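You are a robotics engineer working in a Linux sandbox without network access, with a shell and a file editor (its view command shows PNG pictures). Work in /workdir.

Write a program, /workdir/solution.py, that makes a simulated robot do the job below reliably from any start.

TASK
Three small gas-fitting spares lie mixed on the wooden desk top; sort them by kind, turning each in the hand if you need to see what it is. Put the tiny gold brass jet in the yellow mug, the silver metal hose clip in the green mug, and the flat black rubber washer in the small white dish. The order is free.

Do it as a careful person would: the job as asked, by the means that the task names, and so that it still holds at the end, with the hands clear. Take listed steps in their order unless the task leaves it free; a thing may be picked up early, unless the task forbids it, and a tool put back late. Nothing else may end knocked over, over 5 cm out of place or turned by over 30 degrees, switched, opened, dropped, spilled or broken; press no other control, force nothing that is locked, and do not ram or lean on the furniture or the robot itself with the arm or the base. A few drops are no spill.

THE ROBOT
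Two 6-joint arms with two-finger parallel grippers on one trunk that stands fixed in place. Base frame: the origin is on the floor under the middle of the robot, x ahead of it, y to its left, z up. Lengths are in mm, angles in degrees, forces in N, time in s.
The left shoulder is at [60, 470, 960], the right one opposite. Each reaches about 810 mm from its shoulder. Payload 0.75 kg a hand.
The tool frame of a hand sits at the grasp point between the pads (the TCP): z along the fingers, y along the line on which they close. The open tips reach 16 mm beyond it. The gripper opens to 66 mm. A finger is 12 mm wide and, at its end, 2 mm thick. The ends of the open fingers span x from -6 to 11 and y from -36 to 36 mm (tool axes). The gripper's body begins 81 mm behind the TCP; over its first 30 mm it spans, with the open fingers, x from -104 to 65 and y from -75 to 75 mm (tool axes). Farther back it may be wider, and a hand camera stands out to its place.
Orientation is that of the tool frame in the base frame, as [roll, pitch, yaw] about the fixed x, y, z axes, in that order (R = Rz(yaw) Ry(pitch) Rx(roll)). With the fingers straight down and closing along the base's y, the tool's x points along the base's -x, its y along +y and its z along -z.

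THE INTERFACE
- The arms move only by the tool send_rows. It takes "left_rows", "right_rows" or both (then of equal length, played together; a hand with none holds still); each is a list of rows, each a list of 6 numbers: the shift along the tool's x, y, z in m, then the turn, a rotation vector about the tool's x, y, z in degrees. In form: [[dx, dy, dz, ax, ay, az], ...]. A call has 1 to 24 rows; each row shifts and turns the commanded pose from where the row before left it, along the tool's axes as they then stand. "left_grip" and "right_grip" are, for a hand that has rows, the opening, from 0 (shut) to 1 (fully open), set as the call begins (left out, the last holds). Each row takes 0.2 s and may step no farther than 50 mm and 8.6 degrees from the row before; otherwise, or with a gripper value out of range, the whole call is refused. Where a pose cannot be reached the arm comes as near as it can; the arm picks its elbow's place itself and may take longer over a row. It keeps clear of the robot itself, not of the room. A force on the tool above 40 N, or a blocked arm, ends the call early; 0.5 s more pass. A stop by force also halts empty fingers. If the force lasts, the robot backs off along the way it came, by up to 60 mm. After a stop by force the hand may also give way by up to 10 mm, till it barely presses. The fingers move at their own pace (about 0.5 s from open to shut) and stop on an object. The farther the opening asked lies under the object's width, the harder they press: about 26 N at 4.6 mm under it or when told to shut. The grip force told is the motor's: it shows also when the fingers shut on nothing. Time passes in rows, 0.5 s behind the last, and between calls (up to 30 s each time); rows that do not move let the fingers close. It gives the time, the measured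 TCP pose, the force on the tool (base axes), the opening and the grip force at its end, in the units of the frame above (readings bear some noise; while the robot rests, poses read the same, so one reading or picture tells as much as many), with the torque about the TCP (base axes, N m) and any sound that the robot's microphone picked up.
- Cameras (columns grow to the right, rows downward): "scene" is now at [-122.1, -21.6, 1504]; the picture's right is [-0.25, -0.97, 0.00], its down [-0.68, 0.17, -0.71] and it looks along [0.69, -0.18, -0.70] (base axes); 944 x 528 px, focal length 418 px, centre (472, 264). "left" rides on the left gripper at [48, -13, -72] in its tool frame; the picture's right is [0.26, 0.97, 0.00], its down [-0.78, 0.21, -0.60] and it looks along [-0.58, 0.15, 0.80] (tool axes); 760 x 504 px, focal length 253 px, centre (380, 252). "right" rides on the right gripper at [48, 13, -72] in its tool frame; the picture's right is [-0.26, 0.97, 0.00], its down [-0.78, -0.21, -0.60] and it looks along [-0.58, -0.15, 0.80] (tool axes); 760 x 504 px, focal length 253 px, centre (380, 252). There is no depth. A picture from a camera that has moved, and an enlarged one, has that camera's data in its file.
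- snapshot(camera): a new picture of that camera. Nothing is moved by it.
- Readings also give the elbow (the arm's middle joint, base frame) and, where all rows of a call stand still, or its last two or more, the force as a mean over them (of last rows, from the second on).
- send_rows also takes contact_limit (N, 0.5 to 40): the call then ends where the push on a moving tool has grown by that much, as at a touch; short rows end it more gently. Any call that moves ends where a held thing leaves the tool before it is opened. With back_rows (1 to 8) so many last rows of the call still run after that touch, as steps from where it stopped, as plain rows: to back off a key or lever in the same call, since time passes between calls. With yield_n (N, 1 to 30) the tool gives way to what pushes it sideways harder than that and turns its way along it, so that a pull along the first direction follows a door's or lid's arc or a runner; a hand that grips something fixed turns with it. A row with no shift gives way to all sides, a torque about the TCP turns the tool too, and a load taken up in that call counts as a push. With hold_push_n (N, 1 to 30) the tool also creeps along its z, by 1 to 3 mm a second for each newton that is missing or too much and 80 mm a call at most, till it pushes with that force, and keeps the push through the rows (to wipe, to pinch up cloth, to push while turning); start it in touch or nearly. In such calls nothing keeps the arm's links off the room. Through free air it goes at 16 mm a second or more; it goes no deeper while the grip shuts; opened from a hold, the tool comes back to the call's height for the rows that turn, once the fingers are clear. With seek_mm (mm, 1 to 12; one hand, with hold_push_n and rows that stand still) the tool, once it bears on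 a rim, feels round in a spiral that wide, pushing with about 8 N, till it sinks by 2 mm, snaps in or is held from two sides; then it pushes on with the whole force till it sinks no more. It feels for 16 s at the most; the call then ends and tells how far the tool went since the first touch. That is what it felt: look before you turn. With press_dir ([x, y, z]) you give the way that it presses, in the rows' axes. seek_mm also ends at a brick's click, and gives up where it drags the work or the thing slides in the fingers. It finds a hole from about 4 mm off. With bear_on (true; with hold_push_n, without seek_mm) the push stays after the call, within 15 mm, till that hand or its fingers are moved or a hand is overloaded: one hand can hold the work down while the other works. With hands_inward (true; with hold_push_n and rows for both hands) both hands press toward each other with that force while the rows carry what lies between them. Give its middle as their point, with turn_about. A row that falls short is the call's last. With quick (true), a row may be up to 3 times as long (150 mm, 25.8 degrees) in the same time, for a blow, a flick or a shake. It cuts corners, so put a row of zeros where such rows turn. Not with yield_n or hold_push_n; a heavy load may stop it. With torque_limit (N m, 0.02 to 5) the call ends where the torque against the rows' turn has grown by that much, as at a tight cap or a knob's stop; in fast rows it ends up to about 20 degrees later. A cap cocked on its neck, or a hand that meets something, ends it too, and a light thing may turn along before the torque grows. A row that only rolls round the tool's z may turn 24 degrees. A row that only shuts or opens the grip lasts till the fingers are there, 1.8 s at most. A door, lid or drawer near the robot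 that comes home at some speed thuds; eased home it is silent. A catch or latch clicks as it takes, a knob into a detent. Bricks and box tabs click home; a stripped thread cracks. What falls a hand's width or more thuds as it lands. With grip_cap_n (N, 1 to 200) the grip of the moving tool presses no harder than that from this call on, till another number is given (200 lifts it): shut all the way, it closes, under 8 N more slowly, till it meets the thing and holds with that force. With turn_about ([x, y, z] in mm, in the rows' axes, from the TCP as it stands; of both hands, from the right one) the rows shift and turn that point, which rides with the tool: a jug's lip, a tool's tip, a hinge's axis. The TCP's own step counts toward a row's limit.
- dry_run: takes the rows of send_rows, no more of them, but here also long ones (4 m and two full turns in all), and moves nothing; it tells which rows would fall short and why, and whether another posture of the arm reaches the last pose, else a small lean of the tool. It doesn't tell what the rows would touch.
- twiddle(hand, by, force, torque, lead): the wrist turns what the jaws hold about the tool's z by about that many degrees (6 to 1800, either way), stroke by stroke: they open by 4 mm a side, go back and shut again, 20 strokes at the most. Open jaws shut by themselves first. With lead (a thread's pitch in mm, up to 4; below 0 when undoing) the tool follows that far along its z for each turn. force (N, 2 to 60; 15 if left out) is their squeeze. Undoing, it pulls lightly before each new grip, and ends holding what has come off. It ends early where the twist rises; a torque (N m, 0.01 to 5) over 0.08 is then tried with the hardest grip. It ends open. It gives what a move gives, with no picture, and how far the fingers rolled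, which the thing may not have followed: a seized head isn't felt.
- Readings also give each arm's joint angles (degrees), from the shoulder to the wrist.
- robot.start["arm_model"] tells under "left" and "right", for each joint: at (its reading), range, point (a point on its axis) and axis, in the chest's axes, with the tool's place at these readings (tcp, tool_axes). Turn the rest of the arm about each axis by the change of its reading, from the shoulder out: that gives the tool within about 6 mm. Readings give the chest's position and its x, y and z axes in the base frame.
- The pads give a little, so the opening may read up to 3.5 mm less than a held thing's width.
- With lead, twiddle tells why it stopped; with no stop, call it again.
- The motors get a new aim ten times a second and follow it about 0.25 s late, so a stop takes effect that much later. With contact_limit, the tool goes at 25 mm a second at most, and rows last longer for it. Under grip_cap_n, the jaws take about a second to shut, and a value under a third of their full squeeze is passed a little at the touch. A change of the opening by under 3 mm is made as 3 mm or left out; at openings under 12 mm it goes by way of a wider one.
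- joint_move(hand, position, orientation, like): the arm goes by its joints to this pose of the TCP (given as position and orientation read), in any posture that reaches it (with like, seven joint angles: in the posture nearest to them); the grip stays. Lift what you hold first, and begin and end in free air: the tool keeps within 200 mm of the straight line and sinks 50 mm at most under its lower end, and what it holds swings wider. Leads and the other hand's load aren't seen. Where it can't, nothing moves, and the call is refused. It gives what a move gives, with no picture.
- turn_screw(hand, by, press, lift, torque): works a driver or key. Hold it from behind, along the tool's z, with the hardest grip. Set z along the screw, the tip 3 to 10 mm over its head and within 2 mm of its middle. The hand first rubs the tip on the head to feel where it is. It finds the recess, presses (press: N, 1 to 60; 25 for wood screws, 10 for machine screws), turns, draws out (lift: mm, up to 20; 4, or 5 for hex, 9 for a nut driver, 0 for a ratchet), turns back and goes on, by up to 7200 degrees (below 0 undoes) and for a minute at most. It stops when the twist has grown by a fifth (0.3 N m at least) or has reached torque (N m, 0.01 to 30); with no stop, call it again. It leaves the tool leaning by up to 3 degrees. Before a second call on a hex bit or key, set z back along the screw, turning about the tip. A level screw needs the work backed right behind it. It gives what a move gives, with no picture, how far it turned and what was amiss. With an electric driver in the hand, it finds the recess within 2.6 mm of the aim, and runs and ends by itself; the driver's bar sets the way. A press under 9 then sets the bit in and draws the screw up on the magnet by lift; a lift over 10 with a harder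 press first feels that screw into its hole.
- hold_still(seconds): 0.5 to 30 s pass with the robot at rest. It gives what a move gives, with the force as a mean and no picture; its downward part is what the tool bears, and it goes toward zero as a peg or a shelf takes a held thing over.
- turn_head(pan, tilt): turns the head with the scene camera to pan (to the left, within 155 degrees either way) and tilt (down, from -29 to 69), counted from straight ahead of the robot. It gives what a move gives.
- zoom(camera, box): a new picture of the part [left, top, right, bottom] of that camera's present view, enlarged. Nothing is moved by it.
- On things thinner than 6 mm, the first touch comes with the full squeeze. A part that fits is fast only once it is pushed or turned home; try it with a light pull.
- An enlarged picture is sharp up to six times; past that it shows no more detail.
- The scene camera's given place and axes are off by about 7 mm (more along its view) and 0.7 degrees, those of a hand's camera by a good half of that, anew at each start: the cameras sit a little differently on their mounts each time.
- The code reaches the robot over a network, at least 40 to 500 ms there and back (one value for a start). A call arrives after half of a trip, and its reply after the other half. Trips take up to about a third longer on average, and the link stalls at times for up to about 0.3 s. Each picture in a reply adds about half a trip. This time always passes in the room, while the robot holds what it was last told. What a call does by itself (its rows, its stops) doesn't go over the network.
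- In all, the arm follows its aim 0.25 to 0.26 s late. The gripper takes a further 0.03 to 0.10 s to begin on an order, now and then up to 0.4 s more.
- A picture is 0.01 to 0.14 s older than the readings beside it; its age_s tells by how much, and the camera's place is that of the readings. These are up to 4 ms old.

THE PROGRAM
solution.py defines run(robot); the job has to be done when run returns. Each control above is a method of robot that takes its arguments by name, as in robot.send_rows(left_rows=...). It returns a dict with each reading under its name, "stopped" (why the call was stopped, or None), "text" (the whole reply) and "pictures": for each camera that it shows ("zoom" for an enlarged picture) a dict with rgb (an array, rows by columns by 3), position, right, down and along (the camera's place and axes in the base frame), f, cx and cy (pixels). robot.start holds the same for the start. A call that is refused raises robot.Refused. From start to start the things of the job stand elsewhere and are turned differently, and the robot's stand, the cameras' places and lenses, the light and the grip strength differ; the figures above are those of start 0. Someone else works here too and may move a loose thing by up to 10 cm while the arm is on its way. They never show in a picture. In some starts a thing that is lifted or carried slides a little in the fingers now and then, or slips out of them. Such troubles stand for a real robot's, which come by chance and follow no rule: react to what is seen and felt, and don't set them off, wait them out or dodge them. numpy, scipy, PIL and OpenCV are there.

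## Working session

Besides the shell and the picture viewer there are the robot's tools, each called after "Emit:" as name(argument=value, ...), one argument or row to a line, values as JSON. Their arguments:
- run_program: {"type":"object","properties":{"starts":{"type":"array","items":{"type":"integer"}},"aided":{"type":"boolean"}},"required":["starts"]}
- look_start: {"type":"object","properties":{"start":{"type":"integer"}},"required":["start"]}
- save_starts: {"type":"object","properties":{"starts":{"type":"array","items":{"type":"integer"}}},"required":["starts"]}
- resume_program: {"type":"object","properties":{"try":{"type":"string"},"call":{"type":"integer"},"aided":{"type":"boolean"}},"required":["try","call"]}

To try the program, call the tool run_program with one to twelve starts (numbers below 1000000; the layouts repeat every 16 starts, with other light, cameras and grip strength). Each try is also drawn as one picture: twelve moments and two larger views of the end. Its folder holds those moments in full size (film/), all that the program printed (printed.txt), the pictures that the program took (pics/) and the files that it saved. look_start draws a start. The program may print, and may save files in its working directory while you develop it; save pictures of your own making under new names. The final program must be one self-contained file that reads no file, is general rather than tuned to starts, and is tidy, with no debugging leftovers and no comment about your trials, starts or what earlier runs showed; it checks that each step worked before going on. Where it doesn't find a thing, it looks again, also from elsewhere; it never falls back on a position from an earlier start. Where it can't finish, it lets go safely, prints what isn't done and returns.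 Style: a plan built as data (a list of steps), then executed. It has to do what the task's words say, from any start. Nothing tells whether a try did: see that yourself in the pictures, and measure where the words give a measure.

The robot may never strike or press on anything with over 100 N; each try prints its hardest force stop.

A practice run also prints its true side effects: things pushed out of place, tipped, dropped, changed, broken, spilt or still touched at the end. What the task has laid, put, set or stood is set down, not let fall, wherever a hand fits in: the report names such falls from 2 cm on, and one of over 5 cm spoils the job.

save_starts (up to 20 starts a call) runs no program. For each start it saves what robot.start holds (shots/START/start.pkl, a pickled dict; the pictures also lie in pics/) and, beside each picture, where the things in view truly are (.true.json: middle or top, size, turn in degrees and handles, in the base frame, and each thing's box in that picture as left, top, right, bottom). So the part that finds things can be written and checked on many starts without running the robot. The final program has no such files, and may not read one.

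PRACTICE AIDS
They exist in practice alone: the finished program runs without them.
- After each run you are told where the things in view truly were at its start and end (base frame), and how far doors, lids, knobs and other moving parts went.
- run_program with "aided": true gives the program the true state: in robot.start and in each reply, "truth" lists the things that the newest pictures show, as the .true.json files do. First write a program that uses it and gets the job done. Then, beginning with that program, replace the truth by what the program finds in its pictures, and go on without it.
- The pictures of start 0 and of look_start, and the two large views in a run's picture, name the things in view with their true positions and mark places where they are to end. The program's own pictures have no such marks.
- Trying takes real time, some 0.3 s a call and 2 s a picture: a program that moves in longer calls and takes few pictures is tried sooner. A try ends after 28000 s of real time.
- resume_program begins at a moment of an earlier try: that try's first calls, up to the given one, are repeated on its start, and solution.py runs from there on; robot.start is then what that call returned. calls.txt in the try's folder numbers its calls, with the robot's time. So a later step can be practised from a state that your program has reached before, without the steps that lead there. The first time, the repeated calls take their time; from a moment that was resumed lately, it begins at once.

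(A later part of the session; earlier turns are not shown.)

Emit:
resume_program(
  try="031_start401",
  call=129,
  aided=true,
)

```text
start 401: the program ran to its end; ended at 240 s after 21 calls; force stops 0; side effects: none; picture: runs/034_start401/film.png
truly, at the start (base frame, mm): brass jet middle [422.0, -88.0, 806.0], turned -92.0 degrees; mug middle [608.0, -40.0, 847.0], turned 0.0 degrees; hose clip middle [484.0, -68.0, 804.0], turned -1.0 degrees; mug middle [497.0, -155.0, 847.0], turned 172.0 degrees; gas washer middle [468.0, 113.0, 801.0], turned -8.0 degrees; small dish middle [543.0, 80.0, 818.0], turned 179.0 degrees; calculator equals key middle [518.0, 201.0, 825.0], slid to -0.0 (shut 0.0, open 3.0); gas receipt middle [530.0, -300.0, 800.0], its own corners [[469.0, -360.0, 800.0], [567.0, -378.0, 800.0], [591.0, -240.0, 800.0], [493.0, -222.0, 800.0]], 100% lying open; calculator zero key middle [516.0, 230.0, 825.0], slid to -0.0 (shut 0.0, open 3.0); calculator clear key middle [514.0, 259.0, 825.0], slid to -0.0 (shut 0.0, open 3.0); calculator plus key middle [549.0, 175.0, 825.0], slid to -0.0 (shut 0.0, open 3.0); calculator nine key middle [547.0, 204.0, 825.0], slid to -0.0 (shut 0.0, open 3.0); calculator eight key middle [545.0, 232.0, 825.0], slid to -0.0 (shut 0.0, open 3.0); calculator seven key middle [543.0, 261.0, 825.0], slid to -0.0 (shut 0.0, open 3.0); calculator minus key middle [578.0, 177.0, 825.0], slid to -0.0 (shut 0.0, open 3.0); calculator six key middle [576.0, 206.0, 825.0], slid to -0.0 (shut 0.0, open 3.0)
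truly, at the end (base frame, mm): mug middle [608.0, -40.0, 847.0], turned 0.0 degrees; mug middle [497.0, -155.0, 847.0], turned 172.0 degrees; gas washer middle [541.0, 82.0, 805.0], turned -7.0 degrees; small dish middle [543.0, 80.0, 818.0], turned 179.0 degrees; calculator clear key middle [514.0, 259.0, 825.0], slid to -0.0 (shut 0.0, open 3.0); calculator zero key middle [516.0, 230.0, 825.0], slid to -0.0 (shut 0.0, open 3.0); calculator equals key middle [518.0, 201.0, 825.0], slid to -0.0 (shut 0.0, open 3.0); calculator seven key middle [543.0, 261.0, 825.0], slid to -0.0 (shut 0.0, open 3.0); garlic roll middle [508.0, -491.0, 823.0]; gas receipt middle [530.0, -300.0, 800.0], its own corners [[469.0, -360.0, 800.0], [567.0, -378.0, 800.0], [591.0, -240.0, 800.0], [493.0, -222.0, 800.0]], 100% lying open; calculator eight key middle [545.0, 232.0, 825.0], slid to -0.0 (shut 0.0, open 3.0); calculator nine key middle [547.0, 204.0, 825.0], slid to -0.0 (shut 0.0, open 3.0); calculator four key middle [571.0, 263.0, 825.0], slid to -0.0 (shut 0.0, open 3.0); calculator five key middle [574.0, 234.0, 825.0], slid to -0.0 (shut 0.0, open 3.0); calculator plus key middle [549.0, 175.0, 825.0], slid to -0.0 (shut 0.0, open 3.0); calculator six key middle [576.0, 206.0, 825.0], slid to -0.0 (shut 0.0, open 3.0)
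truly, parts that move: calculator equals key slides from 0 (shut) to 3 (open) mm: -0 at the start, -0 to -0 on the way, -0 at the end; calculator zero key slides from 0 (shut) to 3 (open) mm: -0 at the start, -0 to -0 on the way, -0 at the end; calculator clear key slides from 0 (shut) to 3 (open) mm: -0 at the start, -0 to -0 on the way, -0 at the end; calculator plus key slides from 0 (shut) to 3 (open) mm: -0 at the start, -0 to -0 on the way, -0 at the end; calculator nine key slides from 0 (shut) to 3 (open) mm: -0 at the start, -0 to -0 on the way, -0 at the end; calculator eight key slides from 0 (shut) to 3 (open) mm: -0 at the start, -0 to -0 on the way, -0 at the end; calculator seven key slides from 0 (shut) to 3 (open) mm: -0 at the start, -0 to -0 on the way, -0 at the end; calculator minus key slides from 0 (shut) to 3 (open) mm: -0 at the start, -0 to -0 on the way, -0 at the end
CHECK {'brass jet': [599.0, -46.0, 813.0], 'hose clip': [520.0, -155.0, 811.0]} yellow [574. -40. 800.] green [ 499. -155.  800.]
```

Emit:
resume_program(
  try="031_start403",
  call=127,
  aided=true,
)

```text
start 403: the program ran to its end; ended at 211 s after 24 calls; force stops 1, the hardest at 40 N; side effects: none; picture: runs/035_start403/film.png
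truly, at the start (base frame, mm): brass jet middle [504.0, -225.0, 806.0], turned 92.0 degrees; mug middle [587.0, -41.0, 847.0], turned 94.0 degrees; hose clip middle [493.0, -167.0, 804.0], turned 61.0 degrees; mug middle [598.0, -200.0, 847.0], turned 0.0 degrees; gas washer middle [425.0, -116.0, 801.0], turned -5.0 degrees; small dish middle [469.0, 8.0, 818.0], turned 31.0 degrees; gas receipt middle [530.0, -350.0, 800.0], its own corners [[469.0, -410.0, 800.0], [567.0, -428.0, 800.0], [591.0, -290.0, 800.0], [493.0, -272.0, 800.0]], 100% lying open; calculator equals key middle [518.0, 151.0, 825.0], slid to -0.0 (shut 0.0, open 3.0); calculator zero key middle [516.0, 180.0, 825.0], slid to -0.0 (shut 0.0, open 3.0); garlic roll middle [508.0, -541.0, 823.0]; calculator plus key middle [549.0, 125.0, 825.0], slid to -0.0 (shut 0.0, open 3.0); calculator clear key middle [514.0, 209.0, 825.0], slid to -0.0 (shut 0.0, open 3.0); calculator nine key middle [547.0, 154.0, 825.0], slid to -0.0 (shut 0.0, open 3.0); calculator eight key middle [545.0, 182.0, 825.0], slid to -0.0 (shut 0.0, open 3.0); calculator minus key middle [578.0, 127.0, 825.0], slid to -0.0 (shut 0.0, open 3.0); garlic roll middle [579.0, -519.0, 823.0]
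truly, at the end (base frame, mm): mug middle [587.0, -41.0, 847.0], turned 94.0 degrees; mug middle [598.0, -200.0, 847.0], turned 0.0 degrees; gas washer middle [469.0, 11.0, 805.0], turned -1.0 degrees; small dish middle [469.0, 8.0, 818.0], turned 31.0 degrees; calculator clear key middle [514.0, 209.0, 825.0], slid to -0.0 (shut 0.0, open 3.0); calculator zero key middle [516.0, 180.0, 825.0], slid to -0.0 (shut 0.0, open 3.0); gas receipt middle [530.0, -350.0, 800.0], its own corners [[469.0, -410.0, 800.0], [567.0, -428.0, 800.0], [591.0, -290.0, 800.0], [493.0, -272.0, 800.0]], 100% lying open; calculator seven key middle [543.0, 211.0, 825.0], slid to -0.0 (shut 0.0, open 3.0); calculator equals key middle [518.0, 151.0, 825.0], slid to -0.0 (shut 0.0, open 3.0); calculator eight key middle [545.0, 182.0, 825.0], slid to -0.0 (shut 0.0, open 3.0); garlic roll middle [508.0, -541.0, 823.0]; calculator four key middle [571.0, 213.0, 825.0], slid to -0.0 (shut 0.0, open 3.0); calculator nine key middle [547.0, 154.0, 825.0], slid to -0.0 (shut 0.0, open 3.0); calculator five key middle [573.0, 184.0, 825.0], slid to -0.0 (shut 0.0, open 3.0); calculator plus key middle [549.0, 125.0, 825.0], slid to -0.0 (shut 0.0, open 3.0); calculator one key middle [600.0, 215.0, 825.0], slid to -0.0 (shut 0.0, open 3.0)
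truly, parts that move: calculator equals key slides from 0 (shut) to 3 (open) mm: -0 at the start, -0 to -0 on the way, -0 at the end; calculator zero key slides from 0 (shut) to 3 (open) mm: -0 at the start, -0 to -0 on the way, -0 at the end; calculator plus key slides from 0 (shut) to 3 (open) mm: -0 at the start, -0 to -0 on the way, -0 at the end; calculator clear key slides from 0 (shut) to 3 (open) mm: -0 at the start, -0 to -0 on the way, -0 at the end; calculator nine key slides from 0 (shut) to 3 (open) mm: -0 at the start, -0 to -0 on the way, -0 at the end; calculator eight key slides from 0 (shut) to 3 (open) mm: -0 at the start, -0 to -0 on the way, -0 at the end; calculator minus key slides from 0 (shut) to 3 (open) mm: -0 at the start, -0 to -0 on the way, -0 at the end; calculator seven key slides from 0 (shut) to 3 (open) mm: -0 at the start, -0 to -0 on the way, -0 at the end
CHECK {'brass jet': [580.0, -65.0, 813.0], 'hose clip': [592.0, -196.0, 811.0]} yellow [586. -65. 800.] green [ 579. -204.  800.]
```

Emit:
resume_program(
  try="031_start404",
  call=140,
  aided=true,
)

```text
start 404: the program ran to its end; ended at 226 s after 22 calls; force stops 0; side effects: none; picture: runs/036_start404/film.png
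truly, at the start (base frame, mm): brass jet middle [494.0, -52.0, 806.0], turned 117.0 degrees; mug middle [608.0, -40.0, 847.0], turned 0.0 degrees; hose clip middle [425.0, -248.0, 804.0], turned 56.0 degrees; mug middle [598.0, -150.0, 847.0], turned 0.0 degrees; gas washer middle [452.0, 131.0, 801.0], turned 158.0 degrees; small dish middle [560.0, 70.0, 818.0], turned -90.0 degrees; calculator equals key middle [518.0, 202.0, 825.0], slid to -0.0 (shut 0.0, open 3.0); calculator zero key middle [516.0, 231.0, 825.0], slid to -0.0 (shut 0.0, open 3.0); calculator clear key middle [514.0, 259.0, 825.0], slid to -0.0 (shut 0.0, open 3.0); calculator plus key middle [549.0, 175.0, 825.0], slid to -0.0 (shut 0.0, open 3.0); calculator nine key middle [547.0, 204.0, 825.0], slid to -0.0 (shut 0.0, open 3.0); calculator eight key middle [545.0, 233.0, 825.0], slid to -0.0 (shut 0.0, open 3.0); calculator seven key middle [543.0, 261.0, 825.0], slid to -0.0 (shut 0.0, open 3.0); calculator minus key middle [578.0, 177.0, 825.0], slid to -0.0 (shut 0.0, open 3.0); calculator six key middle [575.0, 206.0, 825.0], slid to -0.0 (shut 0.0, open 3.0); calculator five key middle [573.0, 235.0, 825.0], slid to -0.0 (shut 0.0, open 3.0)
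truly, at the end (base frame, mm): mug middle [608.0, -40.0, 847.0], turned 1.0 degrees; mug middle [598.0, -150.0, 847.0], turned 0.0 degrees; gas washer middle [562.0, 70.0, 805.0], turned 161.0 degrees; small dish middle [560.0, 70.0, 818.0], turned -90.0 degrees; calculator clear key middle [514.0, 259.0, 825.0], slid to -0.0 (shut 0.0, open 3.0); calculator zero key middle [516.0, 231.0, 825.0], slid to -0.0 (shut 0.0, open 3.0); calculator equals key middle [518.0, 202.0, 825.0], slid to -0.0 (shut 0.0, open 3.0); calculator seven key middle [543.0, 261.0, 825.0], slid to -0.0 (shut 0.0, open 3.0); calculator eight key middle [545.0, 233.0, 825.0], slid to -0.0 (shut 0.0, open 3.0); garlic roll middle [508.0, -491.0, 823.0]; gas receipt middle [530.0, -300.0, 800.0], its own corners [[469.0, -360.0, 800.0], [567.0, -378.0, 800.0], [591.0, -240.0, 800.0], [493.0, -222.0, 800.0]], 100% lying open; calculator nine key middle [547.0, 204.0, 825.0], slid to -0.0 (shut 0.0, open 3.0); calculator four key middle [571.0, 264.0, 825.0], slid to -0.0 (shut 0.0, open 3.0); calculator five key middle [573.0, 235.0, 825.0], slid to -0.0 (shut 0.0, open 3.0); calculator plus key middle [549.0, 175.0, 825.0], slid to -0.0 (shut 0.0, open 3.0); calculator six key middle [575.0, 206.0, 825.0], slid to -0.0 (shut 0.0, open 3.0)
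truly, parts that move: calculator equals key slides from 0 (shut) to 3 (open) mm: -0 at the start, -0 to -0 on the way, -0 at the end; calculator zero key slides from 0 (shut) to 3 (open) mm: -0 at the start, -0 to -0 on the way, -0 at the end; calculator clear key slides from 0 (shut) to 3 (open) mm: -0 at the start, -0 to -0 on the way, -0 at the end; calculator plus key slides from 0 (shut) to 3 (open) mm: -0 at the start, -0 to -0 on the way, -0 at the end; calculator nine key slides from 0 (shut) to 3 (open) mm: -0 at the start, -0 to -0 on the way, -0 at the end; calculator eight key slides from 0 (shut) to 3 (open) mm: -0 at the start, -0 to -0 on the way, -0 at the end; calculator seven key slides from 0 (shut) to 3 (open) mm: -0 at the start, -0 to -0 on the way, -0 at the end; calculator minus key slides from 0 (shut) to 3 (open) mm: -0 at the start, -0 to -0 on the way, -0 at the end
CHECK {'brass jet': [595.0, -39.0, 812.0], 'hose clip': [590.0, -143.0, 811.0]} yellow [606. -37. 800.] green [ 597. -146.  800.]
```

Emit:
resume_program(
  try="031_start405",
  call=136,
  aided=true,
)

```text
start 405: the program ran to its end; ended at 249 s after 21 calls; force stops 0; side effects: none; picture: runs/037_start405/film.png
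truly, at the start (base frame, mm): brass jet middle [478.0, -11.0, 806.0], turned -26.0 degrees; mug middle [608.0, -40.0, 847.0], turned 0.0 degrees; hose clip middle [415.0, -95.0, 804.0], turned -32.0 degrees; mug middle [598.0, -150.0, 847.0], turned 0.0 degrees; gas washer middle [477.0, 57.0, 801.0], turned -43.0 degrees; small dish middle [560.0, 70.0, 818.0], turned -90.0 degrees; calculator equals key middle [518.0, 202.0, 825.0], slid to -0.0 (shut 0.0, open 3.0); calculator zero key middle [516.0, 231.0, 825.0], slid to -0.0 (shut 0.0, open 3.0); calculator plus key middle [549.0, 175.0, 825.0], slid to -0.0 (shut 0.0, open 3.0); calculator clear key middle [514.0, 259.0, 825.0], slid to -0.0 (shut 0.0, open 3.0); calculator nine key middle [547.0, 204.0, 825.0], slid to -0.0 (shut 0.0, open 3.0); calculator eight key middle [545.0, 233.0, 825.0], slid to -0.0 (shut 0.0, open 3.0); calculator seven key middle [543.0, 261.0, 825.0], slid to -0.0 (shut 0.0, open 3.0); calculator minus key middle [578.0, 177.0, 825.0], slid to -0.0 (shut 0.0, open 3.0); calculator six key middle [575.0, 206.0, 825.0], slid to -0.0 (shut 0.0, open 3.0); gas receipt middle [530.0, -300.0, 800.0], its own corners [[469.0, -360.0, 800.0], [567.0, -378.0, 800.0], [591.0, -240.0, 800.0], [493.0, -222.0, 800.0]], 100% lying open
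truly, at the end (base frame, mm): mug middle [608.0, -40.0, 847.0], turned 0.0 degrees; mug middle [598.0, -150.0, 847.0], turned 0.0 degrees; gas washer middle [562.0, 68.0, 805.0], turned -64.0 degrees; small dish middle [560.0, 70.0, 818.0], turned -90.0 degrees; calculator clear key middle [514.0, 259.0, 825.0], slid to -0.0 (shut 0.0, open 3.0); calculator zero key middle [516.0, 231.0, 825.0], slid to -0.0 (shut 0.0, open 3.0); calculator equals key middle [518.0, 202.0, 825.0], slid to -0.0 (shut 0.0, open 3.0); calculator seven key middle [543.0, 261.0, 825.0], slid to -0.0 (shut 0.0, open 3.0); calculator eight key middle [545.0, 233.0, 825.0], slid to -0.0 (shut 0.0, open 3.0); garlic roll middle [508.0, -491.0, 823.0]; calculator nine key middle [547.0, 204.0, 825.0], slid to -0.0 (shut 0.0, open 3.0); gas receipt middle [530.0, -300.0, 800.0], its own corners [[469.0, -360.0, 800.0], [567.0, -378.0, 800.0], [591.0, -240.0, 800.0], [493.0, -222.0, 800.0]], 100% lying open; calculator four key middle [571.0, 264.0, 825.0], slid to -0.0 (shut 0.0, open 3.0); calculator five key middle [573.0, 235.0, 825.0], slid to -0.0 (shut 0.0, open 3.0); calculator plus key middle [549.0, 175.0, 825.0], slid to -0.0 (shut 0.0, open 3.0); calculator six key middle [575.0, 206.0, 825.0], slid to -0.0 (shut 0.0, open 3.0)
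truly, parts that move: calculator equals key slides from 0 (shut) to 3 (open) mm: -0 at the start, -0 to -0 on the way, -0 at the end; calculator zero key slides from 0 (shut) to 3 (open) mm: -0 at the start, -0 to -0 on the way, -0 at the end; calculator plus key slides from 0 (shut) to 3 (open) mm: -0 at the start, -0 to -0 on the way, -0 at the end; calculator clear key slides from 0 (shut) to 3 (open) mm: -0 at the start, -0 to -0 on the way, -0 at the end; calculator nine key slides from 0 (shut) to 3 (open) mm: -0 at the start, -0 to -0 on the way, -0 at the end; calculator eight key slides from 0 (shut) to 3 (open) mm: -0 at the start, -0 to -0 on the way, -0 at the end; calculator seven key slides from 0 (shut) to 3 (open) mm: -0 at the start, -0 to -0 on the way, -0 at the end; calculator minus key slides from 0 (shut) to 3 (open) mm: -0 at the start, -0 to -0 on the way, -0 at the end
CHECK {'brass jet': [580.0, -53.0, 813.0], 'hose clip': [596.0, -149.0, 811.0]} yellow [580. -28. 800.] green [ 570. -136.  800.]
```

Emit:
resume_program(
  try="031_start406",
  call=152,
  aided=true,
)

```text
start 406: the program ran to its end; ended at 253 s after 38 calls; force stops 11, the hardest at 40 N; side effects: none; picture: runs/038_start406/film.png
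truly, at the start (base frame, mm): brass jet middle [483.0, 33.0, 806.0], turned 178.0 degrees; mug middle [569.0, -33.0, 847.0], turned 179.0 degrees; hose clip middle [481.0, -169.0, 804.0], turned 92.0 degrees; mug middle [576.0, -154.0, 847.0], turned 180.0 degrees; gas washer middle [442.0, 124.0, 801.0], turned -135.0 degrees; small dish middle [560.0, 70.0, 818.0], turned -90.0 degrees; calculator equals key middle [518.0, 201.0, 825.0], slid to -0.0 (shut 0.0, open 3.0); calculator zero key middle [516.0, 230.0, 825.0], slid to -0.0 (shut 0.0, open 3.0); calculator plus key middle [549.0, 175.0, 825.0], slid to -0.0 (shut 0.0, open 3.0); calculator clear key middle [514.0, 259.0, 825.0], slid to -0.0 (shut 0.0, open 3.0); calculator nine key middle [547.0, 204.0, 825.0], slid to -0.0 (shut 0.0, open 3.0); calculator eight key middle [545.0, 232.0, 825.0], slid to -0.0 (shut 0.0, open 3.0); calculator minus key middle [578.0, 177.0, 825.0], slid to -0.0 (shut 0.0, open 3.0); calculator seven key middle [543.0, 261.0, 825.0], slid to -0.0 (shut 0.0, open 3.0); calculator six key middle [576.0, 206.0, 825.0], slid to -0.0 (shut 0.0, open 3.0); calculator five key middle [574.0, 234.0, 825.0], slid to -0.0 (shut 0.0, open 3.0)
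truly, at the end (base frame, mm): mug middle [569.0, -33.0, 847.0], turned 179.0 degrees; mug middle [576.0, -154.0, 847.0], turned 180.0 degrees; gas washer middle [563.0, 68.0, 805.0], turned -136.0 degrees; small dish middle [560.0, 70.0, 818.0], turned -90.0 degrees; calculator clear key middle [514.0, 259.0, 825.0], slid to -0.0 (shut 0.0, open 3.0); calculator zero key middle [516.0, 230.0, 825.0], slid to -0.0 (shut 0.0, open 3.0); calculator seven key middle [543.0, 261.0, 825.0], slid to -0.0 (shut 0.0, open 3.0); calculator equals key middle [518.0, 201.0, 825.0], slid to -0.0 (shut 0.0, open 3.0); garlic roll middle [508.0, -491.0, 823.0]; gas receipt middle [530.0, -300.0, 800.0], its own corners [[469.0, -360.0, 800.0], [567.0, -378.0, 800.0], [591.0, -240.0, 800.0], [493.0, -222.0, 800.0]], 100% lying open; calculator eight key middle [545.0, 232.0, 825.0], slid to -0.0 (shut 0.0, open 3.0); calculator nine key middle [547.0, 204.0, 825.0], slid to -0.0 (shut 0.0, open 3.0); calculator four key middle [571.0, 263.0, 825.0], slid to -0.0 (shut 0.0, open 3.0); calculator five key middle [574.0, 234.0, 825.0], slid to -0.0 (shut 0.0, open 3.0); calculator plus key middle [549.0, 175.0, 825.0], slid to -0.0 (shut 0.0, open 3.0); calculator six key middle [576.0, 206.0, 825.0], slid to -0.0 (shut 0.0, open 3.0)
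truly, parts that move: calculator equals key slides from 0 (shut) to 3 (open) mm: -0 at the start, -0 to -0 on the way, -0 at the end; calculator zero key slides from 0 (shut) to 3 (open) mm: -0 at the start, -0 to -0 on the way, -0 at the end; calculator plus key slides from 0 (shut) to 3 (open) mm: -0 at the start, -0 to -0 on the way, -0 at the end; calculator clear key slides from 0 (shut) to 3 (open) mm: -0 at the start, -0 to -0 on the way, -0 at the end; calculator nine key slides from 0 (shut) to 3 (open) mm: -0 at the start, -0 to -0 on the way, -0 at the end; calculator eight key slides from 0 (shut) to 3 (open) mm: -0 at the start, -0 to -0 on the way, -0 at the end; calculator minus key slides from 0 (shut) to 3 (open) mm: -0 at the start, -0 to -0 on the way, -0 at the end; calculator seven key slides from 0 (shut) to 3 (open) mm: -0 at the start, -0 to -0 on the way, -0 at the end
the arm was stopped
the arm was stopped
CHECK {'brass jet': [570.0, -31.0, 813.0], 'hose clip': [611.0, -138.0, 811.0]} yellow [594. -33. 800.] green [ 604. -152.  800.]
```

Emit:
resume_program(
  try="031_start408",
  call=144,
  aided=true,
)

```text
start 408: the program ran to its end; ended at 246 s after 30 calls; force stops 0; side effects: none; picture: runs/039_start408/film.png
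truly, at the start (base frame, mm): brass jet middle [412.0, -145.0, 806.0], turned -47.0 degrees; mug middle [608.0, -40.0, 847.0], turned 0.0 degrees; hose clip middle [486.0, -153.0, 804.0], turned -120.0 degrees; mug middle [598.0, -150.0, 847.0], turned 0.0 degrees; gas washer middle [470.0, 57.0, 801.0], turned 98.0 degrees; small dish middle [560.0, 70.0, 818.0], turned -90.0 degrees; calculator equals key middle [518.0, 202.0, 825.0], slid to -0.0 (shut 0.0, open 3.0); calculator zero key middle [516.0, 231.0, 825.0], slid to -0.0 (shut 0.0, open 3.0); calculator plus key middle [549.0, 175.0, 825.0], slid to -0.0 (shut 0.0, open 3.0); calculator clear key middle [514.0, 259.0, 825.0], slid to -0.0 (shut 0.0, open 3.0); calculator nine key middle [547.0, 204.0, 825.0], slid to -0.0 (shut 0.0, open 3.0); calculator eight key middle [545.0, 233.0, 825.0], slid to -0.0 (shut 0.0, open 3.0); calculator minus key middle [578.0, 177.0, 825.0], slid to -0.0 (shut 0.0, open 3.0); calculator seven key middle [543.0, 261.0, 825.0], slid to -0.0 (shut 0.0, open 3.0); calculator six key middle [575.0, 206.0, 825.0], slid to -0.0 (shut 0.0, open 3.0); calculator five key middle [573.0, 235.0, 825.0], slid to -0.0 (shut 0.0, open 3.0)
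truly, at the end (base frame, mm): mug middle [608.0, -40.0, 847.0], turned 0.0 degrees; mug middle [639.0, -167.0, 847.0], turned 0.0 degrees; gas washer middle [563.0, 71.0, 805.0], turned 76.0 degrees; small dish middle [560.0, 70.0, 818.0], turned -90.0 degrees; calculator clear key middle [514.0, 259.0, 825.0], slid to -0.0 (shut 0.0, open 3.0); calculator zero key middle [516.0, 231.0, 825.0], slid to -0.0 (shut 0.0, open 3.0); calculator equals key middle [518.0, 202.0, 825.0], slid to -0.0 (shut 0.0, open 3.0); calculator seven key middle [543.0, 261.0, 825.0], slid to -0.0 (shut 0.0, open 3.0); calculator eight key middle [545.0, 233.0, 825.0], slid to -0.0 (shut 0.0, open 3.0); garlic roll middle [508.0, -491.0, 823.0]; gas receipt middle [530.0, -300.0, 800.0], its own corners [[469.0, -360.0, 800.0], [567.0, -378.0, 800.0], [591.0, -240.0, 800.0], [493.0, -222.0, 800.0]], 100% lying open; calculator nine key middle [547.0, 204.0, 825.0], slid to -0.0 (shut 0.0, open 3.0); calculator four key middle [571.0, 264.0, 825.0], slid to -0.0 (shut 0.0, open 3.0); calculator five key middle [573.0, 235.0, 825.0], slid to -0.0 (shut 0.0, open 3.0); calculator plus key middle [549.0, 175.0, 825.0], slid to -0.0 (shut 0.0, open 3.0); calculator six key middle [575.0, 206.0, 825.0], slid to -0.0 (shut 0.0, open 3.0)
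truly, parts that move: calculator equals key slides from 0 (shut) to 3 (open) mm: -0 at the start, -0 to -0 on the way, -0 at the end; calculator zero key slides from 0 (shut) to 3 (open) mm: -0 at the start, -0 to -0 on the way, -0 at the end; calculator plus key slides from 0 (shut) to 3 (open) mm: -0 at the start, -0 to -0 on the way, -0 at the end; calculator clear key slides from 0 (shut) to 3 (open) mm: -0 at the start, -0 to -0 on the way, -0 at the end; calculator nine key slides from 0 (shut) to 3 (open) mm: -0 at the start, -0 to -0 on the way, -0 at the end; calculator eight key slides from 0 (shut) to 3 (open) mm: -0 at the start, -0 to -0 on the way, -0 at the end; calculator minus key slides from 0 (shut) to 3 (open) mm: -0 at the start, -0 to -0 on the way, -0 at the end; calculator seven key slides from 0 (shut) to 3 (open) mm: -0 at the start, -0 to -0 on the way, -0 at the end
CHECK {'brass jet': [597.0, -50.0, 813.0], 'hose clip': [627.0, -160.0, 811.0]} yellow [592. -32. 800.] green [ 622. -157.  800.]
```

Emit:
resume_program(
  try="031_start409",
  call=263,
  aided=true,
)

```text
start 409: the program ran to its end; ended at 417 s after 21 calls; force stops 0; side effects: none; picture: runs/040_start409/film.png
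truly, at the start (base frame, mm): brass jet middle [493.0, 89.0, 806.0], turned -136.0 degrees; mug middle [608.0, -40.0, 847.0], turned 0.0 degrees; hose clip middle [492.0, -161.0, 804.0], turned 124.0 degrees; mug middle [598.0, -150.0, 847.0], turned 0.0 degrees; gas washer middle [486.0, 11.0, 801.0], turned 160.0 degrees; small dish middle [573.0, 65.0, 818.0], turned 2.0 degrees; calculator equals key middle [518.0, 202.0, 825.0], slid to -0.0 (shut 0.0, open 3.0); calculator zero key middle [516.0, 231.0, 825.0], slid to -0.0 (shut 0.0, open 3.0); calculator plus key middle [549.0, 175.0, 825.0], slid to -0.0 (shut 0.0, open 3.0); gas receipt middle [530.0, -300.0, 800.0], its own corners [[469.0, -360.0, 800.0], [567.0, -378.0, 800.0], [591.0, -240.0, 800.0], [493.0, -222.0, 800.0]], 100% lying open; calculator nine key middle [547.0, 204.0, 825.0], slid to -0.0 (shut 0.0, open 3.0); calculator clear key middle [514.0, 259.0, 825.0], slid to -0.0 (shut 0.0, open 3.0); calculator eight key middle [545.0, 233.0, 825.0], slid to -0.0 (shut 0.0, open 3.0); calculator minus key middle [578.0, 177.0, 825.0], slid to -0.0 (shut 0.0, open 3.0); calculator seven key middle [543.0, 261.0, 825.0], slid to -0.0 (shut 0.0, open 3.0); calculator six key middle [575.0, 206.0, 825.0], slid to -0.0 (shut 0.0, open 3.0)
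truly, at the end (base frame, mm): mug middle [608.0, -40.0, 847.0], turned 0.0 degrees; mug middle [598.0, -150.0, 847.0], turned 0.0 degrees; gas washer middle [575.0, 61.0, 805.0], turned 144.0 degrees; small dish middle [573.0, 65.0, 818.0], turned 3.0 degrees; calculator clear key middle [514.0, 259.0, 825.0], slid to -0.0 (shut 0.0, open 3.0); calculator zero key middle [516.0, 231.0, 825.0], slid to -0.0 (shut 0.0, open 3.0); calculator seven key middle [543.0, 261.0, 825.0], slid to -0.0 (shut 0.0, open 3.0); calculator equals key middle [518.0, 202.0, 825.0], slid to -0.0 (shut 0.0, open 3.0); calculator eight key middle [545.0, 233.0, 825.0], slid to -0.0 (shut 0.0, open 3.0); garlic roll middle [508.0, -491.0, 823.0]; gas receipt middle [530.0, -300.0, 800.0], its own corners [[469.0, -360.0, 800.0], [567.0, -378.0, 800.0], [591.0, -240.0, 800.0], [493.0, -222.0, 800.0]], 100% lying open; calculator nine key middle [547.0, 204.0, 825.0], slid to -0.0 (shut 0.0, open 3.0); calculator four key middle [571.0, 264.0, 825.0], slid to -0.0 (shut 0.0, open 3.0); calculator five key middle [573.0, 235.0, 825.0], slid to -0.0 (shut 0.0, open 3.0); calculator plus key middle [549.0, 175.0, 825.0], slid to -0.0 (shut 0.0, open 3.0); calculator six key middle [575.0, 206.0, 825.0], slid to -0.0 (shut 0.0, open 3.0)
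truly, parts that move: calculator equals key slides from 0 (shut) to 3 (open) mm: -0 at the start, -0 to -0 on the way, -0 at the end; calculator zero key slides from 0 (shut) to 3 (open) mm: -0 at the start, -0 to -0 on the way, -0 at the end; calculator plus key slides from 0 (shut) to 3 (open) mm: -0 at the start, -0 to -0 on the way, -0 at the end; calculator nine key slides from 0 (shut) to 3 (open) mm: -0 at the start, -0 to -0 on the way, -0 at the end; calculator clear key slides from 0 (shut) to 3 (open) mm: -0 at the start, -0 to -0 on the way, -0 at the end; calculator eight key slides from 0 (shut) to 3 (open) mm: -0 at the start, -0 to -0 on the way, -0 at the end; calculator minus key slides from 0 (shut) to 3 (open) mm: -0 at the start, -0 to -0 on the way, -0 at the end; calculator seven key slides from 0 (shut) to 3 (open) mm: -0 at the start, -0 to -0 on the way, -0 at the end
CHECK {'brass jet': [564.0, -37.0, 814.0], 'hose clip': [591.0, -143.0, 811.0]} yellow [597. -45. 800.] green [ 588. -154.  800.]
```

```bash
cd /workdir && cp dev/final_candidate.py solution.py && md5sum solution.py runs/031_start400/solution.py && grep -n "truth\|open(\|imwrite\|pickle" solution.py; ls runs | tail -4
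```

```text
82404546ea81cfa0e4d3682904551bd9  solution.py
82404546ea81cfa0e4d3682904551bd9  runs/031_start400/solution.py
037_start405
038_start406
039_start408
040_start409
```

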